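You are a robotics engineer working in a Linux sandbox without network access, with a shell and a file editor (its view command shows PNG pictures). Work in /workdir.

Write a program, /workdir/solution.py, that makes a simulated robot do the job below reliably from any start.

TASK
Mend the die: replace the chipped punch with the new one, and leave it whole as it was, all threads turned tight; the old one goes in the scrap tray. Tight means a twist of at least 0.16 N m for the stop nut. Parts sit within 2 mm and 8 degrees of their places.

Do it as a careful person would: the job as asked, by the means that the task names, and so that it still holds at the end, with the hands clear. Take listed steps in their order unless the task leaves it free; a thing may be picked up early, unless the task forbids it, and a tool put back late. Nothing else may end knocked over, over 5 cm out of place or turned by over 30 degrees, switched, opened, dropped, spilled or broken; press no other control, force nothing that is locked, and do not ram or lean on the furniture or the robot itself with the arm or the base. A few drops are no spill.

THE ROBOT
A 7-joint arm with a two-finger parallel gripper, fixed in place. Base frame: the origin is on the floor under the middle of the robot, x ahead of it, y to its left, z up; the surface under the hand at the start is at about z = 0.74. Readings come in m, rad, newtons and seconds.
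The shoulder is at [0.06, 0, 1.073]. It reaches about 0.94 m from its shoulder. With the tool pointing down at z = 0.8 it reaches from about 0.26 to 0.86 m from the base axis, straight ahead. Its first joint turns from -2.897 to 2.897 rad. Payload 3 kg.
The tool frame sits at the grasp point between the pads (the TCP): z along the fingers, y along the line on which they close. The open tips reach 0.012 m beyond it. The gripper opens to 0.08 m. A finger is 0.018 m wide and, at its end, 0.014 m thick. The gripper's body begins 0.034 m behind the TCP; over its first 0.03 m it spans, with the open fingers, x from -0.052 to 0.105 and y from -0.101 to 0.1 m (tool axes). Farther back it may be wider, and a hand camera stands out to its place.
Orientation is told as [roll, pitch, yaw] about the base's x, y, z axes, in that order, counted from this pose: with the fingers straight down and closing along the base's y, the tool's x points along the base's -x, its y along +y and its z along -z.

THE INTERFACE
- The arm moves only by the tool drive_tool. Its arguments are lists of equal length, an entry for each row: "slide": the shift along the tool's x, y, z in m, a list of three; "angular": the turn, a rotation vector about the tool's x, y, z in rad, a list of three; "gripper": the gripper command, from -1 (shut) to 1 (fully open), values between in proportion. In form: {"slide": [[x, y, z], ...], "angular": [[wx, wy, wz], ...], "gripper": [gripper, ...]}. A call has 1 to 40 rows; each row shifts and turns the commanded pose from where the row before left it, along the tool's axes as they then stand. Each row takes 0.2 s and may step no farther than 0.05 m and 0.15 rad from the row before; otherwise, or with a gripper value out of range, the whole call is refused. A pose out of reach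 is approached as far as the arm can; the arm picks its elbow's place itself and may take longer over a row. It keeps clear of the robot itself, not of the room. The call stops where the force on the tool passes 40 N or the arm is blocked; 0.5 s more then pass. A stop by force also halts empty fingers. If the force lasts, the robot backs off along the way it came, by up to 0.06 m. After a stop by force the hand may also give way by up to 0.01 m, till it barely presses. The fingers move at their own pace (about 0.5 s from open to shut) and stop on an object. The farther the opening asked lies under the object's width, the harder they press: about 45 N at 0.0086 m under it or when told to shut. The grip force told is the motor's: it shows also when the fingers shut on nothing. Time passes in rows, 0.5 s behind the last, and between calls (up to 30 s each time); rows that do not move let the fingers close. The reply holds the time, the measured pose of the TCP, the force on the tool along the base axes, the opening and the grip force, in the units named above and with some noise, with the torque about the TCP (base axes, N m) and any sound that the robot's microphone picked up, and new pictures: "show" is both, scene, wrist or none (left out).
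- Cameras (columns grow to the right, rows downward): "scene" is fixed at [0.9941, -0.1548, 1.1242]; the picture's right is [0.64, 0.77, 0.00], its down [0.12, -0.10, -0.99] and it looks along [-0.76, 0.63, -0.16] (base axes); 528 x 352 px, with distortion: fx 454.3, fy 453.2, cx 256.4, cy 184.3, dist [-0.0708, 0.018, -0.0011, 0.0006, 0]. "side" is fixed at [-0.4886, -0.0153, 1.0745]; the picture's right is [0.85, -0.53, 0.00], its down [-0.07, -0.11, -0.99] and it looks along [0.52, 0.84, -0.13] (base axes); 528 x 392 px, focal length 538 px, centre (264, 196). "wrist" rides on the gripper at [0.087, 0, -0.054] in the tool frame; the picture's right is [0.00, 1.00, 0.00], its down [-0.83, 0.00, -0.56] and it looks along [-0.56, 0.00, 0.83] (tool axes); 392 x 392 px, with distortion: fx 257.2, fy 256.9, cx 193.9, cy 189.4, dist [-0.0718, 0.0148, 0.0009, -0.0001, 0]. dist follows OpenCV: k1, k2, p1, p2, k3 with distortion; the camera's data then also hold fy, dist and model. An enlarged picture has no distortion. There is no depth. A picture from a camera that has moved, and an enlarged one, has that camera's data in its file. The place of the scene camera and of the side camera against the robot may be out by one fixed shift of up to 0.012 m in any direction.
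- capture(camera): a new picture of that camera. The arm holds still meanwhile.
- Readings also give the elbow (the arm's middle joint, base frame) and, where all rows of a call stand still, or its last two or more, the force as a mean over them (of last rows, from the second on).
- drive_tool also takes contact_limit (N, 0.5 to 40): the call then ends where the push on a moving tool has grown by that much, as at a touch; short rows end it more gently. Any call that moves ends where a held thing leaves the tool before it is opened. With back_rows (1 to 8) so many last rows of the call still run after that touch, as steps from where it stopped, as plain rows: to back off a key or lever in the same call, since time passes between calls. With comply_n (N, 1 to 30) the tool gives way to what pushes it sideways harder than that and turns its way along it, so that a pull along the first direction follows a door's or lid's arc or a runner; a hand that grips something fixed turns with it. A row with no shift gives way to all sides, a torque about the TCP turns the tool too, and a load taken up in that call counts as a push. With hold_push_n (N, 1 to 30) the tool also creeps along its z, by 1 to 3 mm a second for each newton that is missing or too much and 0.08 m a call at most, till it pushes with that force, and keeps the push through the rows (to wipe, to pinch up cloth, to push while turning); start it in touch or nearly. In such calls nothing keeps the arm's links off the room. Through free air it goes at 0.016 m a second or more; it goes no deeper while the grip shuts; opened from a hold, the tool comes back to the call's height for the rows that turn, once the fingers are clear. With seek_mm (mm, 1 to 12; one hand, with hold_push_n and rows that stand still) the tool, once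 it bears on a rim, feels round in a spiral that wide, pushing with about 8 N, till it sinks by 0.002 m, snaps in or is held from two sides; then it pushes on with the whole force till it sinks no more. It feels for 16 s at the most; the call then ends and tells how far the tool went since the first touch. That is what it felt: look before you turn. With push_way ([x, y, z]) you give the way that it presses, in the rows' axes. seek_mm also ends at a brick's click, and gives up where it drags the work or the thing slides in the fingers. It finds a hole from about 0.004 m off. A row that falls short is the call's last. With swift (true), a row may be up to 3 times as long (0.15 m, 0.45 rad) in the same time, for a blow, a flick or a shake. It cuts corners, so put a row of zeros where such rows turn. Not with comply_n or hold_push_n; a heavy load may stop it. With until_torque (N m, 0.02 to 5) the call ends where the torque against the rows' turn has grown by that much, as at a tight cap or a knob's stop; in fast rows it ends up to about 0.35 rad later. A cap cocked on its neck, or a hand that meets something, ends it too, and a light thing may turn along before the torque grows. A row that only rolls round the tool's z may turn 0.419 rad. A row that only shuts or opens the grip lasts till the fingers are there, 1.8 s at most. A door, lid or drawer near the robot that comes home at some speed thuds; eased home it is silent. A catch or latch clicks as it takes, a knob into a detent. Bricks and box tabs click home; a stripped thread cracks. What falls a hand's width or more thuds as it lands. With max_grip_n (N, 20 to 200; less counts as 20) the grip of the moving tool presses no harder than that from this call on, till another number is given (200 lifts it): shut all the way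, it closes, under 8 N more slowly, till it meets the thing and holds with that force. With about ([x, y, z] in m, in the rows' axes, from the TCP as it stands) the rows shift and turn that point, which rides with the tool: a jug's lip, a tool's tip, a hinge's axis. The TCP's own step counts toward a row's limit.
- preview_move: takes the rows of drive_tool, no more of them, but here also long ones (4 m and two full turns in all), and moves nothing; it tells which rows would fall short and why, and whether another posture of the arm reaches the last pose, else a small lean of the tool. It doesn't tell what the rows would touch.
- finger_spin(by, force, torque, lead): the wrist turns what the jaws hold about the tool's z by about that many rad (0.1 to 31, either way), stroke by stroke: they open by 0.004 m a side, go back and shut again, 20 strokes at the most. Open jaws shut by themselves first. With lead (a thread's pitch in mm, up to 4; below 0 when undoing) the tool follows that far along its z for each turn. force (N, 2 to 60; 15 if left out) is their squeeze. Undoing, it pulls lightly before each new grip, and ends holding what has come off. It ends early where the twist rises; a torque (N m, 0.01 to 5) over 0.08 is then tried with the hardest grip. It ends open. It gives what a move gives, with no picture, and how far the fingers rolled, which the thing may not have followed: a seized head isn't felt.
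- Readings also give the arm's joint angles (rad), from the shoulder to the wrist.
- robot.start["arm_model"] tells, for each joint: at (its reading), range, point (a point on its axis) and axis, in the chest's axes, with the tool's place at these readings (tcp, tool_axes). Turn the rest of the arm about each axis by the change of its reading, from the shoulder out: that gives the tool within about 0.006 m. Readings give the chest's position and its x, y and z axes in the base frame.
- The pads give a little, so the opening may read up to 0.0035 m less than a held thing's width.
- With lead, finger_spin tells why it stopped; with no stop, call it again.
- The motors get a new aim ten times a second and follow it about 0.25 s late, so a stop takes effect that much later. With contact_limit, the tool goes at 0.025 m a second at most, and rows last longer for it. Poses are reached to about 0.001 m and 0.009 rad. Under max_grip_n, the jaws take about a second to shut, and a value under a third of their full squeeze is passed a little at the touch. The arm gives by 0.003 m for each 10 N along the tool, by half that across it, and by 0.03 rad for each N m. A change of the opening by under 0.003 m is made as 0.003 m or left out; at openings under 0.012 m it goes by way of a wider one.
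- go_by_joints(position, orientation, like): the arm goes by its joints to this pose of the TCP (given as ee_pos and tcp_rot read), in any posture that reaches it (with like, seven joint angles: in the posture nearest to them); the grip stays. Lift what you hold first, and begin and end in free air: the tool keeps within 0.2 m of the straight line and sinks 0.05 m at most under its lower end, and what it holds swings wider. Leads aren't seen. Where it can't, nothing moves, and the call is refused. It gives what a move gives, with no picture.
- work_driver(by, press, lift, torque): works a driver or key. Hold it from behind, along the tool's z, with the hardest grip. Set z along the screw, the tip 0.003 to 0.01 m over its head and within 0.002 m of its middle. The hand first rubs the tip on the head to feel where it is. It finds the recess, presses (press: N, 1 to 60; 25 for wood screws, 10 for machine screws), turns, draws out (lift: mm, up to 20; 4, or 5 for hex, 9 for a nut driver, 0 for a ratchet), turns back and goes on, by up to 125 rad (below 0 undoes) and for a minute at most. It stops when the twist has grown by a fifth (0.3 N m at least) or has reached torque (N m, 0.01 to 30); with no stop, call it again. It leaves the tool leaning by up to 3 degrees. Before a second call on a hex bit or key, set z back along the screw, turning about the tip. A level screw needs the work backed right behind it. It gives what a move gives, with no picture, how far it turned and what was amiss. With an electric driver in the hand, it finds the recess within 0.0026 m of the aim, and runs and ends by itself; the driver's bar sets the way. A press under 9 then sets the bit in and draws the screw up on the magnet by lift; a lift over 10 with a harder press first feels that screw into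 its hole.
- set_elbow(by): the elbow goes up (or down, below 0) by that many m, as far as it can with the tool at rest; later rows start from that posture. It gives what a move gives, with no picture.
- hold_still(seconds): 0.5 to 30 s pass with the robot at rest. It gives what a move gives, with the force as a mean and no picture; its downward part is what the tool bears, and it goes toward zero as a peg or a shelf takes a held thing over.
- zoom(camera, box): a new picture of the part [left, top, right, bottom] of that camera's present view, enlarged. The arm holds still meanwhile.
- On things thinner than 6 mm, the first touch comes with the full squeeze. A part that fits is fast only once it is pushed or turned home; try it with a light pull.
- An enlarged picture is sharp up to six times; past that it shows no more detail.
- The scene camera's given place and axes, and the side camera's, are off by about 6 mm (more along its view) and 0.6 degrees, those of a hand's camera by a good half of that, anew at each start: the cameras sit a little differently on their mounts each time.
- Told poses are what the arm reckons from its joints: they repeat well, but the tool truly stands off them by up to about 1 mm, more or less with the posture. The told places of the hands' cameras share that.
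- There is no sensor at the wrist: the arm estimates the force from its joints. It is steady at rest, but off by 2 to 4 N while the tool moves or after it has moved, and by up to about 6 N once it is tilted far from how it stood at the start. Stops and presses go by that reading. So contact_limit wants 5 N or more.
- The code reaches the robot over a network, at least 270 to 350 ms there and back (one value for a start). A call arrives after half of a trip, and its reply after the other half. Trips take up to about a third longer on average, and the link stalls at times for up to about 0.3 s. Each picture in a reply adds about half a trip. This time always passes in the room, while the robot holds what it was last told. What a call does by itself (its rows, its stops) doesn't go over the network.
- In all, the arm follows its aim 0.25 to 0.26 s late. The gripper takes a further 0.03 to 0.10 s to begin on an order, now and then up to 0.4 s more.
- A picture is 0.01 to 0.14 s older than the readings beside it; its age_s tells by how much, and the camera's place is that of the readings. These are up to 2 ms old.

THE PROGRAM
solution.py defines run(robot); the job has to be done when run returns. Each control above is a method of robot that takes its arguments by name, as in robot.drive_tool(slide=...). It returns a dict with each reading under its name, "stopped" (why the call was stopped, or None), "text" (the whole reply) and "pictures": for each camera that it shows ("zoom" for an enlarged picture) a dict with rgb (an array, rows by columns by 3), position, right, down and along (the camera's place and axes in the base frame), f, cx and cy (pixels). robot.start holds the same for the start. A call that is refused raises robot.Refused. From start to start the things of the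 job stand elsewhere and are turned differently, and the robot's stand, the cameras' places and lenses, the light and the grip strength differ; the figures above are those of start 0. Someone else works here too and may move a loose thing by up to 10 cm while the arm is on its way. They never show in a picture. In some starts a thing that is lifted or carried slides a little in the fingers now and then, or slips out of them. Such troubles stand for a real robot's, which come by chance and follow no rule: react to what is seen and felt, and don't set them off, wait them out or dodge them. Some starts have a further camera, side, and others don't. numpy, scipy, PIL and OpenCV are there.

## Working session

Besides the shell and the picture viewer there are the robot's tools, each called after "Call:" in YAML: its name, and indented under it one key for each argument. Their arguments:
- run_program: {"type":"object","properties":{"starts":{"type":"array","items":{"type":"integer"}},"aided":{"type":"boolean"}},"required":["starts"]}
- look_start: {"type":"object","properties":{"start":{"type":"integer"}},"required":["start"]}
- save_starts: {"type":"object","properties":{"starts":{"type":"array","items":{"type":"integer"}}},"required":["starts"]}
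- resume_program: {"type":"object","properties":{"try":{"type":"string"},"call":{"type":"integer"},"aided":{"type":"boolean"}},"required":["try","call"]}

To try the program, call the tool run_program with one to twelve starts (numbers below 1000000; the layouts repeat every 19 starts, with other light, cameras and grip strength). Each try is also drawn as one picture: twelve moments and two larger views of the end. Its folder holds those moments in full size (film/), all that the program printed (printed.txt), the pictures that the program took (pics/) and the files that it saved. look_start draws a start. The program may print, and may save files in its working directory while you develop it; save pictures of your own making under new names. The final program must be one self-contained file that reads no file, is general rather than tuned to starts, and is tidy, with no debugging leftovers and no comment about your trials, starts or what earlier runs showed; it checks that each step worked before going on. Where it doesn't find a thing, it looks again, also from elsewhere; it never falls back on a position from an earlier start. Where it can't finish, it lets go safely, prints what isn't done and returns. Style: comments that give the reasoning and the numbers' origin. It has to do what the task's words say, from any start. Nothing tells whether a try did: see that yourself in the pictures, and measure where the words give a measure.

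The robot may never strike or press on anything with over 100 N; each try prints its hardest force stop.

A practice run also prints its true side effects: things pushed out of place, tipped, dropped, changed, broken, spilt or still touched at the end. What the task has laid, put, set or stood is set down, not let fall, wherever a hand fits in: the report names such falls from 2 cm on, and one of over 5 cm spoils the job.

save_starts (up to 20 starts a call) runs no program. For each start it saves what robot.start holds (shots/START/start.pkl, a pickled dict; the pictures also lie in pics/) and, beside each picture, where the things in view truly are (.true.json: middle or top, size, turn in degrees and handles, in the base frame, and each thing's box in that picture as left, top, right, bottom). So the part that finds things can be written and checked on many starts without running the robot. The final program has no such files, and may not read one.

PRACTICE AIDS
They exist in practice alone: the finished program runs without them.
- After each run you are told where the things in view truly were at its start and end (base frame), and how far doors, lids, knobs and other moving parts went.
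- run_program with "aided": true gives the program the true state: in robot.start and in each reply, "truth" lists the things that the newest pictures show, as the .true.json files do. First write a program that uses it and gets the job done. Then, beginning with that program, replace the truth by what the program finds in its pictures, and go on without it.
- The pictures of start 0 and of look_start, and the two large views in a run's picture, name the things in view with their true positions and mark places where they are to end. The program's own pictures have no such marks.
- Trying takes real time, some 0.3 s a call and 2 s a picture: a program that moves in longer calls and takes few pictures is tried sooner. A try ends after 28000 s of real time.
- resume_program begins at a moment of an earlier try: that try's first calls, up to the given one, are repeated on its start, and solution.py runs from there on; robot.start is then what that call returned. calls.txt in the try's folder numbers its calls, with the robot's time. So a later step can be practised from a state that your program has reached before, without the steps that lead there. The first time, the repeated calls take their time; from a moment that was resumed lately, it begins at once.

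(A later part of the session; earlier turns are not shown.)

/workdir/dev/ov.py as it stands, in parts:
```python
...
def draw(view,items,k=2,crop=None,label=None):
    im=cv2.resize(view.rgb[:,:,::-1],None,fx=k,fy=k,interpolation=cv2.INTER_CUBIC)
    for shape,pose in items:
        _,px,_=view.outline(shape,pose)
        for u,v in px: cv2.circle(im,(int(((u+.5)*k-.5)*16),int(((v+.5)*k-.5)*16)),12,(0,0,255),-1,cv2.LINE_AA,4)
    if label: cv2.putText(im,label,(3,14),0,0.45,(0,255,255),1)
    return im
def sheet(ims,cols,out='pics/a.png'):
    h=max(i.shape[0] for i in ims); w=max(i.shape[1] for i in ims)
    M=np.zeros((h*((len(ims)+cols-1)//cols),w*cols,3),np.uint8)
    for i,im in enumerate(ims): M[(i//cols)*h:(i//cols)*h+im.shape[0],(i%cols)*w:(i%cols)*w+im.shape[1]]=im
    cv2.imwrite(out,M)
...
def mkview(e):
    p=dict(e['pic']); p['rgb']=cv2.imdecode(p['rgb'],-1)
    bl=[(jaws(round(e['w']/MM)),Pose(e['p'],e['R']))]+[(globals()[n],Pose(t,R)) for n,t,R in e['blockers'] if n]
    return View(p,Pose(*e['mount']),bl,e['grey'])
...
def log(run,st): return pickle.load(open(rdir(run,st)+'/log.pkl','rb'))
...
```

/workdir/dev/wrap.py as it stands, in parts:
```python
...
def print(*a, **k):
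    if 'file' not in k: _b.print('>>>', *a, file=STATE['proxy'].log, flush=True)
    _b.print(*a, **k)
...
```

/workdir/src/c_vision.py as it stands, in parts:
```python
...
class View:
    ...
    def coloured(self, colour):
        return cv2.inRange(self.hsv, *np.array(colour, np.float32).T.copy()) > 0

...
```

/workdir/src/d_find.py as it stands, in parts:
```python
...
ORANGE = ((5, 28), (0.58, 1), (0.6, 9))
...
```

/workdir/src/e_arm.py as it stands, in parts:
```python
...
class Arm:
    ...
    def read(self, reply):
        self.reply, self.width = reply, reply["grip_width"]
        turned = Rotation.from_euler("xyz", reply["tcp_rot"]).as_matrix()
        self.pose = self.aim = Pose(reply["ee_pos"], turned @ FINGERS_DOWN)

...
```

```bash
cd /workdir && cat src/e_arm.py src/f_bench.py
```

```text
# ---------------------------------------------------------------- the arm and its camera

FINGERS_DOWN = np.diag([-1.0, 1.0, -1.0])
TRAVEL = 0.925  # the longest part hangs 37 mm under the TCP and then clears the die by 24 mm


class Trouble(Exception):
    """A step did not go as planned; it may be tried again after a new look."""


def pointing_down(heading, lean=0.0):
    """Tool axes. With the heading along the arm, the camera is on the robot's side; a positive
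    lean swings the fingers toward the camera's side."""
    return turn_z(heading) @ FINGERS_DOWN @ turn([0, lean, 0])


def in_reach(tool):
    """From the arm model: the wrist lies 0.207 m behind the TCP and 0.088 m aside, and the arm
    stretches to 0.719 m. The last joint's range bounds the heading."""
    axis = tool.R[:, 2]
    wrist = tool.t - 0.207 * axis - SHOULDER
    stretch = np.hypot(norm(np.cross(wrist, axis)) - 0.088, wrist @ axis)
    return 0.25 < stretch < 0.711 and abs(wrap(tool.heading - azimuth(tool.t) - 0.8)) < 2.45


class Arm:
    """Moves between absolute poses. Rows go on from the pose last commanded, so that is tracked."""

    def __init__(self, robot):
        self.robot = robot
        self.opening = robot.start["grip_width"]
        self.read(robot.start)

    def read(self, reply):
        self.reply, self.width = reply, reply["grip_width"]
        turned = Rotation.from_euler("xyz", reply["tcp_rot"]).as_matrix()
        self.pose = self.aim = Pose(reply["ee_pos"], turned @ FINGERS_DOWN)

    def path(self, goal, step, turn_step):
        """Poses on the straight way, turning in the direction that the last joint has room for."""
        start = self.aim
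        spin = wrap(goal.heading - start.heading)
        last = self.reply["joint angles"][6] + wrap(azimuth(goal.t) - azimuth(start.t)) - spin
        spin += 2 * np.pi * round((last + 0.785) / (2 * np.pi))  # -0.785 is the middle of its range
        swing = turn_vector(start.R.T @ turn_z(-spin) @ goal.R)
        n = int(max(norm(goal.t - start.t) / step, (abs(spin) + norm(swing)) / turn_step)) + 1
        return [Pose(start.t + s * (goal.t - start.t), turn_z(s * spin) @ start.R @ turn(s * swing))
                for s in np.arange(n + 1) / n]

    def rows(self, poses):
        steps = [a.inverse() * b for a, b in zip(poses, poses[1:])]
        return {"slide": [step.t.tolist() for step in steps],
                "angular": [turn_vector(step.R).tolist() for step in steps],
                "gripper": [float(np.clip(self.opening / 0.04 - 1, -1, 1))] * len(steps)}

    def can_go(self, goal):
        return "would fall short" not in self.robot.preview_move(**self.rows(self.path(goal, 0.1, 0.3)))

    def drive(self, poses, **options):
        """Returns why the move stopped, or None."""
        for i in range(0, len(poses) - 1, 40):
            self.read(self.robot.drive_tool(**self.rows(poses[i:i + 41]), **options))
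            if self.reply["stopped"]:
                return self.reply["stopped"]
            aim = poses[min(i + 40, len(poses) - 1)]
            off = np.r_[self.pose.t - aim.t, turn_vector(self.pose.R @ aim.R.T)]
            if norm(off[:3]) > 6 * MM or norm(off[3:]) > 0.06:
                raise Trouble("the arm fell short of its aim")
            # Most of what is left is friction in the joints, which differs with every move.
            # Correcting a third of it each time removes only what persists.
            self.aim = aim.nudged(off / 3)
        return None

    def go(self, goal, step=0.03, turn_step=0.13):
        stop = self.drive(self.path(goal, step, turn_step) + [goal])
        if stop:
            raise Trouble(stop)

    def rise(self, z, step=0.025):
        if self.aim.t[2] < z - 2 * MM:
            self.go(Pose(at_height(self.aim.t, z), self.aim.R), step)

    def travel(self, goal):
        """Up, across above everything on the table, and down."""
        self.rise(TRAVEL)
        over = Pose(at_height(goal.t, max(goal.t[2], TRAVEL)), goal.R)
        if not self.can_go(over):
            raise Trouble("the arm can't get there")
        self.go(over)
        if goal.t[2] < TRAVEL:
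            self.go(goal, 0.02)

    def lower(self, goal, step=2 * MM, limit=6):
        """Go slowly, till a touch. The force reading wanders by 4 N, so 6 N is the lightest."""
        stop = self.drive(self.path(goal, step, 0.05) + [goal], contact_limit=limit)
        if stop and "force" not in stop:
            raise Trouble(stop)
        return bool(stop)

    def grip(self, opening, force=200):
        self.opening = opening
        self.drive([self.aim] * 3, max_grip_n=force)

    def swing_round(self, bearing):
        """Change sides without sweeping the stand's mast: fold the arm upright over its own
        axis, turn it, and unfold it. The poses are those of these joint angles."""
        folded = (0.063, 1.524, (-0.75, 0, 1.3, 0, 2.59, 0))
        unfolded = (0.496, 1.146, (-0.2, 0, 2.1, 0, 1.24, 0))
        for angle, (radius, z, joints) in ((azimuth(self.pose.t), folded), (bearing, folded), (bearing, unfolded)):
            angle = float(np.clip(angle, -2.8, 2.8))
            place = at_height(SHOULDER + radius * turn_z(angle)[:, 0], z)
            self.read(self.robot.go_by_joints(position=place.tolist(), orientation=[0, 0, angle],
                                              like=[angle, *joints]))


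class Eye:
    """The hand camera."""

    def __init__(self, robot, arm):
        self.robot, self.arm = robot, arm
        self.lens = View(robot.start["pictures"]["wrist"])
        self.told = arm.pose.inverse() * self.lens.told
        self.mount, self.grey = Pose(), None

    def look(self, point=None, radius=0.0, blockers=()):
        """An enlarged picture of that point's surroundings, or else the whole picture."""
        size, box = self.lens.size, [0, 0, *self.lens.size]
        if point is not None:
            q = (self.arm.pose * self.told * self.mount).inverse()(point)
            half = np.clip(radius * self.lens.f / max(q[2], 0.02), size[0] / 12, size[0] / 2)
            middle = np.clip(self.lens.centre + self.lens.f * q[:2] / max(q[2], 0.02), half, size - half)
            box = [*(middle - half), *(middle + half)]
        picture = self.robot.zoom(camera="wrist", box=[int(v) for v in box])["pictures"]["zoom"]
        fingers = (jaws(round(self.arm.width / MM)), self.arm.pose)
        view = View(picture, self.mount, [fingers, *blockers], None if point is None else self.grey)
        self.grey = view.grey
        return view

    def stance(self, point, distance, heading, slant):
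        """The tool pose from which the camera looks at the point, so far off the vertical."""
        sight = self.told.R[:, 2]
        R = pointing_down(heading, np.arccos(sight[2]) - slant)
        return Pose(point - R @ (self.told.t + distance * sight), R)


# ---------------------------------------------------------------- the bench: what is where

HOVER = 0.045 * UP  # from here the camera sees a part whole, just ahead of the fingertips
FOUND = 0.55  # a part's edges agree by 0.7 to 0.9 where it is, and under 0.5 elsewhere


class Unfinished(Exception):
    """The job can't be carried on."""


class Part:
    """A loose part. The pads take it across `width`, at the height `grip` on its axis, with that
    point `depth` beyond the TCP (mm). `tilts` are the other ways it can lie on a table."""

    def __init__(self, name, shape, width, grip, depth, tilts, turns=24):
        self.name, self.shape, self.tilts = name, shape, tilts
        self.width, self.grip, self.depth = width * MM, grip * MM, depth * MM
        self.opening = self.width + 12 * MM
        self.turns = [Pose(R=turn_z(a)) for a in circle(turns)]  # those that leave it the same
        self.round = turns > 2
        self.middle = (shape.points.min(0) + shape.points.max(0)) / 2
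        self.radius = float(np.linalg.norm(shape.points - self.middle, axis=1).max())
        self.pose = self.seat = None

    def hold(self, lean, depth, spin):
        """The part's pose in the tool frame, for a hand that leans so far from its axis."""
        R = pointing_down(spin, lean).T
        return Pose([0, 0, depth] - R @ [0, 0, self.grip], R)

    def near(self, pose, gap, angle):
        """Is the part within that gap and angle of the pose?"""
        off = pose.inverse() * self.pose
        askew = 0 if self.round else abs(wrap(off.heading, np.pi))
        return norm(off(self.middle) - self.middle) < gap and max(off.tilt, askew) < angle


class Bench:
    """Finds the things on the table and keeps track of them."""

    def __init__(self, robot, arm, eye):
        self.robot, self.arm, self.eye = robot, arm, eye
        self.die = self.card = self.tray = self.stand = None
        # Each depth leaves the fingertips, 12 mm beyond the TCP, 1.5 to 3 mm above what is below.
        self.nuts = [Part(name, NUT, 27.8, 8, 5.5, (np.pi, np.pi / 2)) for name in ("left nut", "right nut")]
        self.plate = Part("shank plate", PLATE, 20, 24, 1, (np.pi / 2, 2.0), turns=2)
        self.pad = Part("backing pad", PAD, 34, 6, 8, (np.pi, np.pi / 2))
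        self.old, self.new = (Part(name, PUNCH, 25, 29, 8, (1.4, np.pi)) for name in ("chipped punch", "new punch"))
        self.parts = [*self.nuts, self.plate, self.pad, self.old, self.new]

    def things(self, but=None):
        """Shape and pose of all that is known to be on the table."""
        pairs = [(FRAME, self.die), (CARD, self.card), (TRAY, self.tray), (STAND, self.stand)]
        pairs += [(part.shape, part.pose) for part in self.parts if part is not but]
        return [pair for pair in pairs if pair[1] is not None]

    def gap(self, shape, pose, but=None):
        """The least distance from the shape to anything on the table."""
        gaps = [1.0]
        for other, where in self.things(but):
            relative = where.inverse() * pose
            gaps.append(other.distance(relative(shape.points[::3])).min())
            if len(other.points) and gaps[-1] < 0.05:
                gaps.append(shape.distance(relative.inverse()(other.points[::2])).min())
        return min(gaps)

    def view_from(self, point, distance, sides, slant):
        """Bring the camera to look at the point, from the first of these sides (headings from the
        arm's own) that the arm can manage. Returns whether there was one."""
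        for side in sides:
            tool = self.eye.stance(point, distance, azimuth(point) + side, slant)
            if in_reach(tool) and self.gap(hand(80), tool) > 0.015 and self.arm.can_go(tool):
                self.arm.travel(tool)
                return True
        return False

    def find_die(self):
        self.arm.opening = 0.08  # wide open, the fingers hide the least
        for guess in self.die_guesses():
            point = guess([0, 0, 0.06])
            if not self.view_from(point, 0.36, [0], 0.6):
                self.arm.swing_round(azimuth(point))
                self.view_from(point, 0.36, [0], 0.6)
            for _, rough in spot_die(self.eye.look())[:3]:
                view = self.eye.look(rough([0, 0, 0.06]), 0.14)
                guesses = [rough * Pose(R=turn_z(a)) for a in np.arange(-0.3, 0.31, 0.06)]
                pose, score = fit([view], WHOLE, guesses, (0.02, 0.02, 0), (0.01, 0.01, 0.01, 0.02, 0.02, 0.06))
                if score > 0.65 and self.measure_die(Pose(at_height(pose.t, TABLE), turn_z(pose.heading))):
                    return
        raise Unfinished("the die was not found")

    def die_guesses(self):
        """Where the cameras show it at the start, and then the table's sectors one by one."""
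        guesses = [guess for picture in self.robot.start["pictures"].values() for guess in spot_die(View(picture))]
        tried = []
        for _, pose in sorted(guesses, key=lambda guess: -guess[0]):
            if len(tried) < 4 and all(norm(pose.t - place) > 0.1 for place in tried):
                tried.append(pose.t)
                yield pose
        for bearing in (0, 0.55, 1.1, 1.65, -0.55, -1.1, -1.65):
            yield Pose(at_height(SHOULDER + 0.7 * turn_z(bearing)[:, 0], TABLE))

    def measure_die(self, rough):
        """Close views from all round give the die to a few tenths of a millimetre, and the
        camera's error on its mount with it. The flat view is the one that fixes heights."""
        cameras, seen = [], []
        for side, slant in ((-1.2, 0.6), (0, 1.0), (0, 0.6), (1.6, 0.6), (3.1, 0.6)):
            if self.view_from(rough([0, 0, 0.1]), 0.17, [side], slant):
                view = self.eye.look(rough([0, 0, 0.08]), 0.1)
                pose, score = fit([view], WHOLE, [rough], (0.014, 0.014, 0.01), [0.01] * 3 + [0.03] * 3)
                if score > 0.65:
                    cameras.append(view.told)
                    seen.append(pose)
        if len(seen) < 3:
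            return False
        self.eye.mount, self.die = calibrate(cameras, seen)
        seats = [(-POST, 101), (POST, 101), (0, 90), (0, 78), (0, 46), (0, 46)]
        for part, (x, z) in zip(self.parts, seats):
            part.seat = self.die * Pose([x * MM, 0, z * MM])
            part.pose = None if part is self.new else part.seat
        return True

    def overlook(self, point, sides=(3.1, 2.4, 1.6, 0), slant=0.0):
        """A whole picture around the point, which also updates the tray and the stand. Leaning
        the hand outward (side 3.1) lets the camera look straight down at full reach."""
        self.arm.opening = 0.08
        if not self.view_from(point, 0.38, sides, slant):
            return None
        view = self.eye.look()
        hidden = view.covered(view.blockers, 4)
        if self.card is None:
            self.card = spot_card(view, self.die, hidden | view.covered(self.things(), 3))
        hidden |= view.covered([(CARD, self.card)] if self.card else [])
        self.tray = spot_block(view, TRAY, ORANGE, self.die.t[2], hidden) or self.tray
        self.stand = spot_block(view, STAND, WOOD, self.die.t[2], hidden) or self.stand
        return view

    def overlooks(self, centre):
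        """Views of the table, from the centre outward; what they miss may show from aside."""
        shifts = sorted(product((0, 0.25, -0.25, 0.5, -0.5), (0, -0.2)), key=norm)
        stances = [(shift, {}) for shift in shifts]
        stances[4:4] = [((0, 0), {"sides": [side], "slant": 0.5}) for side in (3.1, 1.6, 0, -1.5)]
        for shift, way in stances:
            view = self.overlook(at_height(centre + self.die.R[:, :2] @ shift, self.die.t[2]), **way)
            if view:
                yield view

    def find_tray(self, centre):
        self.tray = None
        if not any(self.tray for _ in self.overlooks(centre)):
            raise Unfinished("the scrap tray was not found")

    def search(self, part, centre):
        """Find a part whose place is not known."""
        part.pose, level = None, self.die.t[2]
        for view in self.overlooks(centre):
            hidden = view.covered(view.blockers, 6) | view.covered(self.things(), 3)
            for spot in odd_spots(view, hidden, level + part.middle[2])[:4]:
                close = self.eye.look(spot, part.radius + 0.022, self.things())
                for tilt in (0, *part.tilts):
                    headings = [0] if part.round and np.sin(tilt) < 0.1 else circle(24)
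                    guesses = [resting(part.shape, spot, level, tilt, self.die.heading + a) for a in headings]
                    pose, score = fit([close], part.shape, guesses, (0.02, 0.02, 0), self.slack(part, guesses[0]))
                    if score > FOUND:
                        part.pose = pose
                        return
        raise Unfinished(f"the {part.name} was not found")

    @staticmethod
    def slack(part, pose):
        """The freedoms of a part that rests on something: its height is known, and so is its tilt
        if it stands flat."""
        if np.sin(pose.tilt) > 0.05:
            return 0.005, 0.005, 0.001, 0.1, 0.1, 0.1
        return 0.005, 0.005, 0.0002, 0, 0, 0 if part.round else 0.1

    def see(self, part, reach):
        """Is the part within reach of where it was thought to be? If so, take its pose anew."""
        view = self.eye.look(part.pose(part.middle), 1.1 * part.radius + reach, self.things(but=part))
        pose, score = fit([view], part.shape, [part.pose], (reach, reach, 0), self.slack(part, part.pose))
        if score > FOUND:
            part.pose = pose
        return score > FOUND
```

```bash
cd /workdir && cat src/g_job.py dev/wrap.py dev/ov.py
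```

```text
# ---------------------------------------------------------------- choosing grips

class Planner:
    """Chooses how the hand stands to a part, so that it is in reach and clear of all else."""

    def __init__(self, bench):
        self.bench = bench

    def stance(self, part, poses, hold, limit=np.inf):
        """(cost, tool pose, part pose): the best way to have the part, held so, at one of the
        poses, which come with their own costs. None if there is none under the limit."""
        bench, options, best = self.bench, [], None
        usual = bench.die.heading + np.pi / 2  # closing along the die, the camera toward the robot
        shape = hand(round(part.opening / MM))
        for (cost, pose), turned in product(poses, part.turns):
            tool = pose * turned * hold.inverse()
            if (tool.R[2, 2] < -0.4 and abs(tool.R[2, 1]) < 0.3
                    and in_reach(tool) and in_reach(Pose(at_height(tool.t, TRAVEL), tool.R))):
                cost += 0.3 * abs(wrap(tool.heading - usual)) + 5 * abs(tool.R[2, 1])
                options.append((cost, tool, pose * turned))
        for cost, tool, pose in sorted(options, key=lambda option: option[0]):
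            if cost >= limit:
                break
            gap = min(tool(shape.points)[:, 2].min() - bench.die.t[2],
                      shape.distance((tool.inverse() * pose)(part.shape.points)).min())
            cost += max(0, 1 - gap / (2 * MM))
            for height in (0, 0.015, 0.03, 0.05, 0.08):  # the hand comes and goes straight up
                if gap > 1.2 * MM:
                    around = bench.gap(shape, tool.shifted(height * UP), but=part)
                    gap = min(gap, around)
                    cost += 0.4 * max(0, 1 - around / (6 * MM))
            if gap > 1.2 * MM and cost < limit:
                best, limit = (cost, tool, pose), cost
        return best

    def grasp(self, part, goals, upright):
        """The tool pose for a grip that also serves to put the part at a goal, or None. Seats in
        the die want an upright hand; elsewhere it may lean."""
        leans = [0] if upright else sorted(wrap(circle(90)), key=abs)
        spins = [0] if part.round else [np.pi / 2, 0]
        best, limit = None, np.inf
        for lean, spin, depth in product(leans, spins, part.depth + np.array([0, 3, 6]) * MM):
            cost = abs(lean) + 0.3 * bool(lean) + ((depth - part.depth) / (5 * MM)) ** 2
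            hold = part.hold(lean, depth, spin)
            start = cost < limit and self.stance(part, [(cost, part.pose)], hold, limit)
            end = start and self.stance(part, goals, hold, limit - start[0])
            if end:
                best, limit = start[1], start[0] + end[0]
        return best

    def free_spots(self, part, shunned, tilt=0.0):
        """Poses on the table in front of the die, with room around them for the fingers."""
        bench, spots = self.bench, []
        for x, y in sorted(product(np.arange(-3, 4) * 0.07, (-0.11, -0.17, -0.23)), key=norm):
            middle = bench.die([x, y, 0])
            headings = circle(8) if tilt else [0]
            poses = [resting(part.shape, middle, middle[2], tilt, bench.die.heading + a) for a in headings]
            if (bench.gap(part.shape, poses[0], but=part) > 0.032
                    and all(norm((middle - place)[:2]) > part.radius + 0.03 for place in shunned)):
                spots.append([(norm([x, y]), pose) for pose in poses])
        return [spot for poses in spots[:3] for spot in poses]

    def in_tray(self, part):
        """Poses on the tray's floor. At the end of its reach the arm has to lean, and then the
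        part tips a little as it is let go, or is laid down."""
        tray, poses = self.bench.tray, []
        for x, y, tilt in product((0, -0.02, 0.02), (0, -0.012, 0.012), (0, 0.15, 1.35)):
            middle = tray([x, y, 4 * MM])
            for heading in circle(4) if tilt > 1 else [azimuth(middle) + np.pi]:
                poses.append((10 * norm([x, y]) + 4 * min(tilt, 0.3), resting(part.shape, middle, middle[2], tilt, heading)))
        return poses


# ---------------------------------------------------------------- the job

PITCH = 1.25  # mm a turn: 8.7 mm of thread in the seven turns that a nut takes
THREAD_START = 7.2 * MM  # how far above its seat a loose nut rests on its stud
TIGHT = 0.16


class Job:
    def __init__(self, robot):
        self.robot = robot
        self.arm = Arm(robot)
        self.eye = Eye(robot, self.arm)
        self.bench = Bench(robot, self.arm, self.eye)
        self.planner = Planner(self.bench)
        self.held = self.hold = None  # the part in the fingers, and its pose in the tool frame
        self.shunned = []  # spots on the table where a part could not be set down

    def steps(self):
        bench = self.bench
        steps = [("find the die, the tray and the new punch", self.survey, ())]
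        steps += [(f"take off the {part.name}", self.park, (part,)) for part in (*bench.nuts, bench.plate, bench.pad)]
        steps += [("put the chipped punch in the scrap tray", self.scrap, (bench.old,))]
        steps += [(f"fit the {part.name}", self.seat, (part,)) for part in (bench.new, bench.pad, bench.plate)]
        steps += [(f"screw the {nut.name} tight", self.screw_on, (nut,)) for nut in bench.nuts]
        return steps + [("check the die and the tray", self.inspect, ())]

    def survey(self):
        bench = self.bench
        bench.find_die()
        bench.search(bench.new, bench.die([0, 0.03, 0]))
        if bench.tray is None:
            bench.find_tray(bench.die([0, 0.03, 0]))

    def park(self, part):
        self.bring(part, lambda: self.planner.free_spots(part, self.shunned))

    def scrap(self, part):
        self.bring(part, lambda: self.planner.in_tray(part))

    def seat(self, part, above=0.0):
        self.bring(part, lambda: [(0, part.seat.shifted(above * UP))], exact=True)

    # ---- moving a part

    def bring(self, part, goals, exact=False):
        """Move the part to one of the goals. If no one grip serves both ends, as for a part that
        lies on its side, it goes by way of a free spot and is gripped anew."""
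        for _ in range(10):
            try:
                aims, final = self.take(part, goals, exact)
                if self.put(part, aims, exact and final) and final:
                    return
            except Trouble as trouble:
                print(f"{part.name}: {trouble}")
                self.recover(part)
        raise Unfinished(f"the {part.name} would not go to its place")

    def take(self, part, goals, exact):
        """Pick the part up. Returns where it can go with this grip, and if that is the goal."""
        arm, bench, planner = self.arm, self.bench, self.planner
        seated = part.near(part.seat, 12 * MM, 0.1)
        for aims, final in ((goals, True), (lambda: planner.free_spots(part, self.shunned), False),
                            (lambda: planner.free_spots(part, self.shunned, np.pi / 2), False)):
            tool = planner.grasp(part, aims(), upright=seated or exact and final)
            if tool:
                break
        else:
            raise Unfinished(f"there is no room to grip the {part.name}")
        expected = part.pose
        arm.rise(TRAVEL)
        arm.opening = part.opening
        arm.travel(tool.shifted(HOVER))
        if not bench.see(part, 0.015):
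            part.pose = None
            raise Trouble("it is not where it was")
        if not part.near(expected, 4 * MM, 0.15):
            raise Trouble("it has shifted")
        tool = part.pose * expected.inverse() * tool
        if arm.lower(tool, 4 * MM, 10):
            raise Trouble("the fingers touched something on the way down")
        if seated and part in bench.nuts:
            self.unscrew(part)
        else:
            arm.grip(0, 40)
        self.held, self.hold, part.pose = part, arm.pose.inverse() * part.pose, None
        self.feel_hold()
        arm.rise(arm.aim.t[2] + 0.03, 5 * MM)  # slowly while it may still be in a bore or on posts
        arm.rise(TRAVEL)
        return aims, final

    def feel_hold(self):
        """The pads give by up to 3.5 mm; any other opening means that the grip is not on the part."""
        if not -4.5 * MM < self.arm.width - self.held.width < 2.5 * MM:
            raise Trouble("it is not in the fingers")

    def see_hold(self):
        """Measure how the part sits in the fingers, as it may have slid."""
        self.feel_hold()
        part, tool = self.held, self.arm.pose
        pose = tool * self.hold
        view = self.eye.look(pose(part.middle), 1.1 * part.radius + 0.01, self.bench.things())
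        slack = (MM, MM, 3 * MM, 0.05, 0.05, 0.05 * (not part.round or pose.tilt > 0.1))
        pose, score = fit([view], part.shape, [pose], (0, 0, 8 * MM), slack)
        if score > FOUND:
            self.hold = tool.inverse() * pose

    def put(self, part, aims, exact):
        """Set the held part down at one of the aims. Returns whether it is seen there."""
        arm, bench = self.arm, self.bench
        self.see_hold()
        plan = self.planner.stance(part, aims(), self.hold)
        if plan is None:
            raise Trouble("there is no room to set it down")
        _, tool, goal = plan
        arm.travel(tool.shifted(0.03 * UP))  # the deepest seat is 24 mm
        self.see_hold()
        tool = goal * self.hold.inverse()
        arm.go(tool.shifted(0.028 * UP))
        touched = arm.lower(tool.shifted(-0.008 * UP))
        if exact and arm.pose.t[2] - tool.t[2] > 2 * MM:
            self.feel_in(tool)
        short = arm.pose.t[2] - tool.t[2]
        if not touched or short > (2 * MM if exact else 5 * MM):
            if not exact:
                self.shunned.append(goal.t)
            raise Trouble(f"it stopped {short / MM:.1f} mm above its place")
        self.release()
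        arm.go(Pose(arm.aim.t + HOVER, arm.aim.R), 0.01)
        part.pose = goal
        if not bench.see(part, 0.008):
            part.pose = None
            raise Trouble("it is not seen where it was set down")
        return not exact or part.near(goal, 2 * MM, 0.1)

    def feel_in(self, tool):
        """The part bears on the rim of its seat: feel round for the way in."""
        self.arm.drive([self.arm.aim] * 3, hold_push_n=10, seek_mm=4)

    def release(self):
        part, self.held = self.held, None
        part.pose = self.arm.pose * self.hold
        self.arm.grip(part.opening)

    def recover(self, part):
        raise Unfinished("trouble")

    # ---- threads

    def onto_nut(self, nut):
        """Measure how high the nut stands on its stud and bring the open fingers around it."""
        arm = self.arm
        view = self.eye.look(nut.pose(nut.middle), 0.028, self.bench.things(but=nut))
        pose, score = fit([view], NUT, [nut.pose], (0, 0, 8 * MM), (0.3 * MM, 0.3 * MM, 3 * MM, 0, 0, 0))
        if score < FOUND:
            raise Trouble("it is not seen on its stud")
        nut.pose = pose
        arm.go(Pose(pose([0, 0, nut.grip + nut.depth]), pointing_down(arm.aim.heading)))

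    def spin(self, nut, way, torque):
        """One run of strokes; way is 1 to screw on and -1 to undo. Returns why it stopped."""
        arm = self.arm
        arm.read(self.robot.finger_spin(by=31 * way, force=15, torque=torque, lead=PITCH * way))
        arm.opening = nut.opening
        return arm.reply["stopped"]

    def twist(self, angle, rate=0.04):
        """Turn the hand about its axis; clockwise from above is positive."""
        self.arm.go(self.arm.aim * Pose(R=turn_z(angle)), turn_step=rate)

    def unscrew(self, nut):
        """Ends with the nut off its thread and in the fingers."""
        arm = self.arm
        arm.grip(0)  # only the hardest grip breaks a tight nut loose
        self.twist(-0.8)
        for _ in range(8):
            self.spin(nut, -1, 1.0)
            if arm.width < nut.width + 2.5 * MM:
                arm.grip(0, 40)
                nut.pose = Pose(arm.pose([0, 0, nut.grip + nut.depth]), nut.pose.R)
                return
            self.onto_nut(nut)
        raise Unfinished(f"the {nut.name} does not come off")

    def screw_on(self, nut):
        arm = self.arm
        self.seat(nut, THREAD_START)
        arm.lower(Pose(nut.pose([0, 0, nut.grip + nut.depth]), pointing_down(arm.aim.heading)), 4 * MM, 10)
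        for _ in range(8):
            self.spin(nut, 1, 0.25)
            self.onto_nut(nut)
            if nut.near(nut.seat, 1.0 * MM, 0.1) and arm.reply and self.tighten(nut) >= TIGHT + 0.02:
                arm.rise(TRAVEL)
                return
        raise Unfinished(f"the {nut.name} is not tight")

    def tighten(self, nut):
        """Turn the nut with the hardest grip till the pads slip, and return the twist that it
        held. The wrist's own friction is read with open fingers and taken off."""
        arm = self.arm

        def torque():
            readings = []
            for _ in range(12):
                self.twist(0.04)
                readings.append(arm.reply["torque"][2])
            return np.mean(readings)

        centre = nut.pose([0, 0, nut.grip + nut.depth])
        arm.go(Pose(centre, pointing_down(azimuth(centre) + 2.6)))
        self.twist(0.1)
        free = torque()
        arm.grip(0)
        self.twist(1.5)
        loaded = torque()
        print(f"{nut.name}: twist {loaded - free:.3f} N m at a grip of {arm.reply['finger_force']} N")
        arm.grip(nut.opening)
        return loaded - free

    def inspect(self):
        self.arm.rise(TRAVEL + 0.05)


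def run(robot):
    job = Job(robot)
    steps = job.steps()
    for i, (_, step, arguments) in enumerate(steps):
        try:
            step(*arguments)
        except (Trouble, Unfinished, robot.Refused) as reason:
            print(f"Stopped: {reason}. Not done: " + "; ".join(name for name, _, _ in steps[i:]) + ".")
            return
    print("The die is mended.")


# ======== development wrapper
import pickle as _pickle, sys as _sys, traceback as _tb
np.set_printoptions(precision=4, suppress=True, linewidth=200)
STATE = {}
class _Proxy:
    def __init__(s, r): s._r = r; s.start = r.start; s.Refused = r.Refused; s.truths = list(r.start.get('truth') or []); s.last = None; s.n = 0; s.log = open('trace.txt', 'w')
    def __getattr__(s, k):
        f = getattr(s._r, k)
        def call(**kw):
            r = f(**kw); s.n += 1
            if r.get('truth'): s.truths += r['truth']; s.last = r['truth']
            who = [fr.name for fr in _tb.extract_stack()[:-1] if fr.name not in ('<module>', 'run', '_run')][-5:]
            if 'ee_pos' in r:
                print(s.n, k, '/'.join(who), {a: b for a, b in kw.items() if a not in ('slide', 'angular', 'gripper')}, 't', r['clock'], r['ee_pos'], r['tcp_rot'], 'F', r['ft_force'], 'M', r['torque'], 'w', r['grip_width'], r['finger_force'], r['stopped'],
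                      {a: b for a, b in r.items() if a not in ('clock','ee_pos','tcp_rot','ft_force','torque','grip_width','finger_force','stopped','text','truth','pictures','elbow','joint angles','chest position','chest axes','mean force',"joints allow a turn about the tool's z of",'stops so far')}, file=s.log, flush=True)
            else: print(s.n, k, '/'.join(who), r.get('would fall short', ''), file=s.log, flush=True)
            if k == 'zoom': s.picture = r['pictures']['zoom']
            return r
        return call
_LOG = []
_look = Eye.look
def _logged(self, point=None, radius=0.0, blockers=()):
    v = _look(self, point, radius, blockers)
    names = {id(b): a for a, b in globals().items() if isinstance(b, Shape)}
    pic = dict(self.robot.picture); pic['rgb'] = cv2.imencode('.png', np.ascontiguousarray(pic['rgb']))[1]
    _LOG.append(dict(n=self.robot.n, tag=_sys._getframe(1).f_code.co_name, pic=pic, p=self.arm.pose.t, R=self.arm.pose.R, w=self.arm.width, mount=(self.mount.t, self.mount.R), grey=v.grey,
                     point=point, radius=radius, truth=self.robot.last, blockers=[(names.get(id(s)), q.t, q.R) for s, q in blockers], fits=[]))
    v.entry = _LOG[-1]
    return v
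Eye.look = _logged
_fit = fit
def fit(views, shape, guesses, reach, slack):
    pose, score = _fit(views, shape, guesses, reach, slack)
    names = {id(b): a for a, b in globals().items() if isinstance(b, Shape)}
    for v in views:
        if hasattr(v, 'entry'): v.entry['fits'].append((names.get(id(shape)), pose.t, pose.R, score, guesses[0].t, guesses[0].R))
    if hasattr(views[0], 'entry'):
        d = guesses[0].inverse() * pose
        print('   fit', _sys._getframe(1).f_code.co_name, names.get(id(shape)), f'{score:.2f}', 'at', pose.t, 'moved', np.round((pose.t - guesses[0].t) * 1000, 1), 'tilt', round(np.degrees(pose.tilt), 1), 'turn', np.round(np.degrees(turn_vector(d.R)), 1), file=STATE['proxy'].log, flush=True)
    return pose, score
_init = Job.__init__
def _keep(self, robot): _init(self, robot); STATE['job'] = self; STATE['proxy'] = robot
Job.__init__ = _keep
import builtins as _b
def print(*a, **k):
    if 'file' not in k: _b.print('>>>', *a, file=STATE['proxy'].log, flush=True)
    _b.print(*a, **k)
_run = run
def run(robot):
    try: _run(_Proxy(robot))
    finally:
        _pickle.dump(_LOG, open('log.pkl', 'wb'))
        b = STATE['job'].bench
        _pickle.dump({k: (v.t, v.R) for k, v in dict(die=b.die, card=b.card, tray=b.tray, stand=b.stand).items() if v}, open('state.pkl', 'wb'))
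import pickle,glob,sys,os,time
for f in sorted(glob.glob('src/*.py')): exec(open(f).read())
np.set_printoptions(precision=4,suppress=True,linewidth=160)
def draw(view,items,k=2,crop=None,label=None):
    im=cv2.resize(view.rgb[:,:,::-1],None,fx=k,fy=k,interpolation=cv2.INTER_CUBIC)
    for shape,pose in items:
        _,px,_=view.outline(shape,pose)
        for u,v in px: cv2.circle(im,(int(((u+.5)*k-.5)*16),int(((v+.5)*k-.5)*16)),12,(0,0,255),-1,cv2.LINE_AA,4)
    if label: cv2.putText(im,label,(3,14),0,0.45,(0,255,255),1)
    return im
def sheet(ims,cols,out='pics/a.png'):
    h=max(i.shape[0] for i in ims); w=max(i.shape[1] for i in ims)
    M=np.zeros((h*((len(ims)+cols-1)//cols),w*cols,3),np.uint8)
    for i,im in enumerate(ims): M[(i//cols)*h:(i//cols)*h+im.shape[0],(i%cols)*w:(i%cols)*w+im.shape[1]]=im
    cv2.imwrite(out,M)
def load(run): return pickle.load(open(sorted(glob.glob(f'runs/{run}*'))[-1]+'/log.pkl','rb'))
def mkview(e):
    p=dict(e['pic']); p['rgb']=cv2.imdecode(p['rgb'],-1)
    bl=[(jaws(round(e['w']/MM)),Pose(e['p'],e['R']))]+[(globals()[n],Pose(t,R)) for n,t,R in e['blockers'] if n]
    return View(p,Pose(*e['mount']),bl,e['grey'])
def rdir(run,st): return f'runs/{run}_start{st}'
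def log(run,st): return pickle.load(open(rdir(run,st)+'/log.pkl','rb'))
def state(run,st): return {k:Pose(*v) for k,v in pickle.load(open(rdir(run,st)+'/state.pkl','rb')).items()}
```

```bash
cd /workdir && ls runs | tail -12; cut -c1-260 runs/016_start23/trace.txt | tail -50
```

```text
015_start24
015_start25
015_start26
015_start27
015_start28
015_start29
016_start20
016_start23
016_start24
016_start26
016_start31
016_start36
52 finger_spin park/bring/take/unscrew/spin {'by': -31, 'force': 15, 'torque': 1.0, 'lead': -1.25} t 143.7 [0.6096, 0.5119, 0.8582] [0.003, -0.007, -1.815] F [0.7, 0.1, 0.0] M [0.08, 0.1, 0.08] w 0.0424 0.1 None {'fingers rolled': -16.232, 'strokes': 6}
53 zoom take/unscrew/onto_nut/_logged/look 
   fit onto_nut NUT 0.80 at [0.6098 0.5117 0.8447] moved [0.1 0.1 3.8] tilt 0.0 turn [0. 0. 0.]
54 drive_tool take/unscrew/onto_nut/go/drive {} t 145.6 [0.61, 0.5115, 0.8581] [0.0, 0.0, -1.815] F [1.4, -0.7, 0.0] M [0.17, 0.15, 0.1] w 0.0394 0.1 None {}
55 finger_spin park/bring/take/unscrew/spin {'by': -31, 'force': 15, 'torque': 1.0, 'lead': -1.25} t 219.9 [0.6096, 0.5118, 0.8608] [0.0, 0.005, -1.815] F [2.1, 0.1, 1.2] M [0.05, 0.1, 0.05] w 0.0425 0.0 None {'fingers rolled': -15.708, 'strokes': 6}
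56 zoom take/unscrew/onto_nut/_logged/look 
   fit onto_nut NUT 0.79 at [0.61   0.5117 0.8481] moved [0.2 0.1 3.4] tilt 0.0 turn [0. 0. 0.]
57 drive_tool take/unscrew/onto_nut/go/drive {} t 221.9 [0.6095, 0.5119, 0.862] [0.0, 0.005, -1.815] F [1.6, -0.3, 1.9] M [0.05, 0.11, 0.05] w 0.0395 0.1 None {}
58 finger_spin park/bring/take/unscrew/spin {'by': -31, 'force': 15, 'torque': 1.0, 'lead': -1.25} t 253.1 [0.6098, 0.5111, 0.8675] [-0.007, 0.005, -1.991] F [1.4, 0.8, -1.2] M [-0.02, 0.16, -0.11] w 0.0274 21.1 it has come off its thread and is still held {'f
59 drive_tool bring/take/unscrew/grip/drive {'max_grip_n': 40} t 254.4 [0.6098, 0.5111, 0.8673] [-0.007, 0.003, -1.991] F [1.5, 0.7, -1.3] M [-0.01, 0.17, -0.11] w 0.0271 42.6 None {}
60 drive_tool bring/take/rise/go/drive {} t 256.9 [0.6095, 0.5112, 0.8983] [-0.007, 0.005, -1.991] F [1.3, 1.2, -0.5] M [-0.19, 0.25, -0.02] w 0.0271 42.8 None {}
61 drive_tool bring/take/rise/go/drive {} t 258.4 [0.6097, 0.5111, 0.9255] [-0.007, 0.005, -1.991] F [0.7, 0.1, -0.2] M [0.13, 0.12, -0.12] w 0.0271 42.7 None {}
62 zoom bring/put/see_hold/_logged/look 
   fit see_hold NUT 0.94 at [0.6098 0.5114 0.9115] moved [ 0.2  0.2 -0.5] tilt 1.0 turn [ 0.3  0.9 -0. ]
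63 preview_move park/bring/put/travel/can_go 
64 drive_tool bring/put/travel/go/drive {} t 267.2 [0.4997, 0.459, 0.9246] [-0.002, -0.014, 0.111] F [2.1, 0.4, 0.0] M [0.08, 0.34, 0.03] w 0.0271 42.8 None {}
65 drive_tool bring/put/travel/go/drive {} t 269.9 [0.5006, 0.459, 0.7838] [-0.003, -0.012, 0.103] F [0.7, 0.3, -0.2] M [-0.01, 0.11, 0.05] w 0.0271 42.2 None {}
66 zoom bring/put/see_hold/_logged/look 
   fit see_hold NUT 0.84 at [0.4998 0.459  0.77  ] moved [-0.8 -0.   0.2] tilt 0.5 turn [ 0.1  0.4 -0. ]
67 drive_tool park/bring/put/go/drive {} t 271.8 [0.5005, 0.4591, 0.7818] [-0.009, -0.019, 0.103] F [1.2, 0.3, -1.3] M [-0.03, 0.2, -0.01] w 0.0271 42.4 None {}
68 drive_tool park/bring/put/lower/drive {'contact_limit': 6} t 276.0 [0.5016, 0.4596, 0.7546] [-0.009, -0.019, 0.103] F [0.8, 0.2, 1.6] M [-0.09, 0.15, 0.06] w 0.0271 42.0 stopped in row 17: the force on the tool changed by as much as was asked; the commanded
69 drive_tool bring/put/release/grip/drive {'max_grip_n': 200} t 277.4 [0.5016, 0.4596, 0.7546] [-0.009, -0.019, 0.103] F [1.0, 0.5, 1.1] M [-0.09, 0.14, 0.06] w 0.0401 0.2 None {}
70 drive_tool park/bring/put/go/drive {} t 279.5 [0.5013, 0.4584, 0.7996] [-0.009, -0.017, 0.103] F [2.2, 1.4, -0.1] M [-0.12, 0.3, -0.03] w 0.0401 0.0 None {}
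71 zoom bring/put/see/_logged/look 
   fit see NUT 0.77 at [0.5019 0.4598 0.7398] moved [ 2.3  0.3 -0.1] tilt 0.0 turn [0. 0. 0.]
72 drive_tool bring/take/rise/go/drive {} t 282.7 [0.501, 0.4584, 0.9252] [-0.007, -0.021, 0.103] F [2.0, 0.6, -0.6] M [-0.09, 0.28, 0.19] w 0.0401 0.0 None {}
73 preview_move park/bring/take/travel/can_go 
74 drive_tool bring/take/travel/go/drive {} t 285.0 [0.6097, 0.4068, 0.9252] [0.005, 0.0, -0.004] F [1.1, 0.3, 1.1] M [0.0, 0.1, 0.03] w 0.0401 0.1 None {}
75 drive_tool bring/take/travel/go/drive {} t 286.4 [0.6097, 0.4072, 0.9002] [0.005, -0.002, -0.002] F [0.1, 1.0, 0.2] M [-0.01, 0.17, 0.1] w 0.0401 0.0 None {}
76 zoom bring/take/see/_logged/look 
   fit see NUT 0.85 at [0.6095 0.4076 0.8409] moved [-0.   0.2 -0. ] tilt 0.0 turn [0. 0. 0.]
77 drive_tool park/bring/take/lower/drive {'contact_limit': 10} t 290.7 [0.6093, 0.4079, 0.8545] [-0.003, -0.002, 0.005] F [1.7, 1.2, 0.4] M [-0.07, 0.24, 0.08] w 0.0401 0.0 None {}
78 drive_tool bring/take/unscrew/grip/drive {'max_grip_n': 200} t 292.2 [0.6093, 0.408, 0.8546] [-0.003, -0.004, 0.005] F [1.9, 1.2, 0.4] M [-0.07, 0.27, 0.08] w 0.0271 44.5 None {}
79 drive_tool take/unscrew/twist/go/drive {} t 297.4 [0.6094, 0.4078, 0.8548] [-0.004, -0.002, 0.799] F [1.4, 0.3, 3.4] M [-0.01, 0.28, 0.06] w 0.0271 44.0 None {}
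80 finger_spin park/bring/take/unscrew/spin {'by': -31, 'force': 15, 'torque': 1.0, 'lead': -1.25} t 362.1 [0.6096, 0.4083, 0.8578] [0.012, -0.004, -1.815] F [0.4, 0.6, 0.1] M [-0.11, 0.11, 0.03] w 0.0425 0.0 None {'fingers rolled': -16.232, 'strokes': 6}
81 zoom take/unscrew/onto_nut/_logged/look 
   fit onto_nut NUT 0.83 at [0.6096 0.4076 0.8447] moved [ 0.  -0.   3.9] tilt 0.0 turn [0. 0. 0.]
82 drive_tool take/unscrew/onto_nut/go/drive {} t 363.9 [0.6097, 0.4075, 0.8585] [0.005, 0.0, -1.815] F [0.5, 1.1, -0.4] M [-0.05, 0.21, 0.11] w 0.0395 0.0 None {}
83 finger_spin park/bring/take/unscrew/spin {'by': -31, 'force': 15, 'torque': 1.0, 'lead': -1.25} t 437.6 [0.6095, 0.4078, 0.8621] [0.007, 0.005, -1.81] F [1.7, -0.3, 0.3] M [0.02, 0.19, 0.09] w 0.0425 0.1 None {'fingers rolled': -15.708, 'strokes': 6}
84 zoom take/unscrew/onto_nut/_logged/look 
   fit onto_nut NUT 0.80 at [0.6096 0.4076 0.848 ] moved [0.  0.1 3.3] tilt 0.0 turn [0. 0. 0.]
85 drive_tool take/unscrew/onto_nut/go/drive {} t 439.5 [0.6096, 0.4074, 0.8612] [0.004, -0.004, -1.81] F [2.3, -0.4, 0.1] M [0.08, 0.16, 0.12] w 0.0395 0.1 None {}
86 finger_spin park/bring/take/unscrew/spin {'by': -31, 'force': 15, 'torque': 1.0, 'lead': -1.25} t 470.6 [0.6101, 0.4078, 0.8672] [0.005, 0.002, -1.804] F [1.3, -0.2, -0.3] M [0.1, 0.25, 0.16] w 0.0275 16.4 it has come off its thread and is still held {'fing
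87 drive_tool bring/take/unscrew/grip/drive {'max_grip_n': 40} t 471.9 [0.6101, 0.4078, 0.8671] [0.005, 0.002, -1.804] F [1.4, 0.0, -0.3] M [0.08, 0.25, 0.16] w 0.0271 41.8 None {}
88 drive_tool bring/take/rise/go/drive {} t 474.4 [0.6092, 0.4082, 0.8974] [0.005, 0.002, -1.804] F [1.4, 0.8, 0.2] M [-0.18, 0.15, -0.06] w 0.0271 42.4 None {}
89 drive_tool bring/take/rise/go/drive {} t 475.9 [0.6098, 0.4079, 0.9258] [0.005, 0.002, -1.806] F [0.3, 0.4, -0.7] M [0.08, 0.0, -0.04] w 0.0271 42.1 None {}
90 zoom bring/put/see_hold/_logged/look 
   fit see_hold NUT 0.90 at [0.6097 0.4079 0.9124] moved [-0.1 -0.   0.1] tilt 1.6 turn [ 0.1  1.6 -0. ]
>>> right nut: there is no room to set it down
>>> Stopped: trouble. Not done: take off the right nut; take off the shank plate; take off the backing pad; put the chipped punch in the scrap tray; fit the new punch; fit the backing pad; fit the shank plate; screw the left nut tight; screw the right nut tigh
```

```bash
cd /workdir && for s in 20 24 26 31 36; do echo == $s; grep -E "fit (see|onto)|>>>" runs/016_start$s/trace.txt | cut -c1-170; done
```

```text
== 20
   fit see NUT 0.85 at [0.6592 0.2628 0.8411] moved [-0.1  0.2 -0. ] tilt 0.0 turn [0. 0. 0.]
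   fit onto_nut NUT 0.81 at [0.6594 0.2626 0.8451] moved [ 0.2 -0.2  3.9] tilt 0.0 turn [0. 0. 0.]
   fit onto_nut NUT 0.79 at [0.6595 0.2625 0.8475] moved [ 0.1 -0.1  2.5] tilt 0.0 turn [0. 0. 0.]
   fit see_hold NUT 0.95 at [0.6595 0.2627 0.9122] moved [0.2 0.1 0.4] tilt 1.2 turn [1.  0.8 0. ]
>>> left nut: there is no room to set it down
>>> Stopped: trouble. Not done: take off the left nut; take off the right nut; take off the shank plate; take off the backing pad; put the chipped punch in the scrap tray
== 24
   fit see NUT 0.84 at [0.6594 0.4624 0.8412] moved [-0.   0.1  0. ] tilt 0.0 turn [0. 0. 0.]
   fit onto_nut NUT 0.82 at [0.6596 0.4623 0.8448] moved [ 0.1 -0.1  3.7] tilt 0.0 turn [0. 0. 0.]
   fit onto_nut NUT 0.83 at [0.6595 0.4623 0.8481] moved [-0.1  0.   3.2] tilt 0.0 turn [0. 0. 0.]
   fit see_hold NUT 0.95 at [0.6596 0.4625 0.9126] moved [ 0.3 -0.6  0.5] tilt 1.3 turn [0.5 1.2 0. ]
>>> left nut: there is no room to set it down
>>> Stopped: trouble. Not done: take off the left nut; take off the right nut; take off the shank plate; take off the backing pad; put the chipped punch in the scrap tray
== 26
   fit see NUT 0.80 at [0.7584 0.2626 0.8411] moved [-1.1 -0.9 -0. ] tilt 0.0 turn [0. 0. 0.]
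   fit onto_nut NUT 0.83 at [0.7586 0.2622 0.8432] moved [ 0.2 -0.4  2.1] tilt 0.0 turn [0. 0. 0.]
   fit onto_nut NUT 0.81 at [0.7587 0.2622 0.8462] moved [0.1 0.  3. ] tilt 0.0 turn [0. 0. 0.]
   fit see_hold NUT 0.95 at [0.7598 0.2621 0.912 ] moved [ 0.7 -0.2  0.4] tilt 1.4 turn [1.4 0.2 0. ]
>>> left nut: there is no room to set it down
>>> Stopped: trouble. Not done: take off the left nut; take off the right nut; take off the shank plate; take off the backing pad; put the chipped punch in the scrap tray
== 31
   fit see NUT 0.85 at [ 0.6869 -0.4579  0.841 ] moved [ 0.2  0.  -0. ] tilt 0.0 turn [0. 0. 0.]
   fit onto_nut NUT 0.79 at [ 0.6869 -0.4581  0.8444] moved [-0.  -0.2  3.4] tilt 0.0 turn [0. 0. 0.]
   fit onto_nut NUT 0.79 at [ 0.6869 -0.4581  0.8475] moved [0.  0.  3.1] tilt 0.0 turn [0. 0. 0.]
   fit onto_nut NUT 0.80 at [ 0.6865 -0.4579  0.8489] moved [-0.4  0.1  1.4] tilt 0.0 turn [0. 0. 0.]
   fit onto_nut NUT 0.80 at [ 0.6867 -0.4581  0.8487] moved [ 0.2 -0.2 -0.2] tilt 0.0 turn [0. 0. 0.]
   fit see_hold NUT 0.90 at [ 0.6864 -0.4582  0.9106] moved [ 0.2 -0.1 -0.7] tilt 1.4 turn [ 1.   0.9 -0. ]
   fit see_hold NUT 0.81 at [ 0.5716 -0.417   0.7707] moved [-0.4  0.5  0.7] tilt 0.8 turn [ 0.6 -0.5 -0. ]
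   fit see NUT 0.78 at [ 0.5733 -0.4181  0.74  ] moved [ 1.3 -0.8 -0. ] tilt 0.0 turn [0. 0. 0.]
   fit see NUT 0.85 at [ 0.6132 -0.5317  0.841 ] moved [-0.2  0.  -0. ] tilt 0.0 turn [0. 0. 0.]
   fit onto_nut NUT 0.78 at [ 0.6134 -0.5315  0.8448] moved [0.1 0.2 3.9] tilt 0.0 turn [0. 0. 0.]
   fit onto_nut NUT 0.82 at [ 0.6134 -0.5315  0.8474] moved [-0.   0.   2.5] tilt 0.0 turn [0. 0. 0.]
   fit see_hold NUT 0.90 at [ 0.6139 -0.5309  0.9127] moved [ 0.4 -0.2  0.8] tilt 1.5 turn [ 1.3  0.9 -0. ]
>>> right nut: there is no room to set it down
>>> Stopped: trouble. Not done: take off the right nut; take off the shank plate; take off the backing pad; put the chipped punch in the scrap tray; fit the new punch; fi
== 36
>>> Stopped: the scrap tray was not found. Not done: find the die, the tray and the new punch; take off the left nut; take off the right nut; take off the shank plate; ta
```

```bash
cd /workdir && cut -c1-150 runs/016_start36/trace.txt | grep -E "fit|>>>" | head -20; cat > dev/t9.py <<'E'
exec(open('dev/ov.py').read())
L=log('016',36)
ims=[]
for e in L:
    if e['tag']=='overlook':
        v=mkview(e); im=draw(v,[],1,label=str(e['n'])); 
        m=v.coloured(ORANGE); im[m]=(im[m]*0.5+np.array([127,0,127])).astype(np.uint8)
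        ims.append(im)
print(len(ims))
for t in L[-1]['truth'] or []: print(t if 'tray' in str(t) else '',end='')
sheet(ims[:8],4)
E
python dev/t9.py
```

```text
   fit find_die WHOLE 0.86 at [0.7567 0.3106 0.7432] moved [-2.  -1.6  3.2] tilt 0.6 turn [ 0.3  0.5 16.8]
   fit measure_die WHOLE 0.84 at [0.7579 0.3139 0.7434] moved [1.2 3.3 3.4] tilt 0.3 turn [ 0.3 -0.1  0.3]
   fit measure_die WHOLE 0.82 at [0.754  0.3101 0.7411] moved [-2.7 -0.6  1.1] tilt 0.4 turn [-0.1  0.4  0.4]
   fit measure_die WHOLE 0.84 at [0.7558 0.31   0.7431] moved [-0.9 -0.6  3.1] tilt 0.5 turn [0.4 0.3 0.2]
   fit measure_die WHOLE 0.87 at [0.7594 0.3057 0.7431] moved [ 2.7 -4.9  3.1] tilt 0.4 turn [-0.4  0.1  0.2]
   fit measure_die WHOLE 0.84 at [0.7625 0.3098 0.7433] moved [ 5.8 -0.8  3.3] tilt 0.8 turn [-0.6 -0.5  0.3]
   fit search PUNCH 0.27 at [0.7547 0.021  0.7403] moved [-11.3  -8.9   0. ] tilt 0.0 turn [0. 0. 0.]
   fit search PUNCH 0.33 at [0.7748 0.022  0.7488] moved [  8.8 -26.   -0. ] tilt 80.2 turn [102.7   0.1 -17.8]
   fit search PUNCH 0.20 at [0.7448 0.0091 0.7763] moved [-21.2 -20.8   0. ] tilt 180.0 turn [0. 0. 0.]
   fit search PUNCH 0.27 at [0.9003 0.5808 0.7403] moved [ 15.9 -13.1  -0. ] tilt 0.0 turn [0. 0. 0.]
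   fit search PUNCH 0.44 at [0.9075 0.5736 0.7488] moved [ 23.2 -38.4  -0. ] tilt 79.9 turn [166.4  -1.1 -29. ]
   fit search PUNCH 0.20 at [0.901  0.6013 0.7763] moved [16.7  7.4 -0. ] tilt 180.0 turn [0. 0. 0.]
   fit search PUNCH 0.12 at [0.6663 0.2714 0.7403] moved [12.4 -7.5  0. ] tilt 0.0 turn [0. 0. 0.]
   fit search PUNCH 0.13 at [0.6412 0.2475 0.7488] moved [-12.7 -49.6  -0. ] tilt 82.2 turn [-149.4    0.4   23.1]
   fit search PUNCH 0.12 at [0.6499 0.2793 0.7763] moved [-4.   0.4 -0. ] tilt 180.0 turn [0. 0. 0.]
   fit search PUNCH 0.28 at [0.3206 0.2178 0.7403] moved [-13.7   7.9  -0. ] tilt 0.0 turn [0. 0. 0.]
   fit search PUNCH 0.42 at [0.3076 0.243  0.7489] moved [-26.7  14.9   0.1] tilt 87.8 turn [-19.    7.4   1.6]
   fit search PUNCH 0.43 at [0.3155 0.1945 0.7763] moved [-18.8 -15.4   0. ] tilt 180.0 turn [0. 0. 0.]
   fit search PUNCH 0.21 at [0.3392 0.2301 0.7403] moved [  4.1 -19.1  -0. ] tilt 0.0 turn [0. 0. 0.]
   fit search PUNCH 0.30 at [0.3211 0.2473 0.7488] moved [-14.  -20.1   0. ] tilt 86.6 turn [-16.6   6.3   1.7]
13
{'name': 'scrap tray', 'centre': [0.78, -0.025, 0.755], 'size': [0.11, 0.09, 0.03], 'yaw': -90.0, 'tilt': 0, 'foot_top_z': [0.74, 0.77]}
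```

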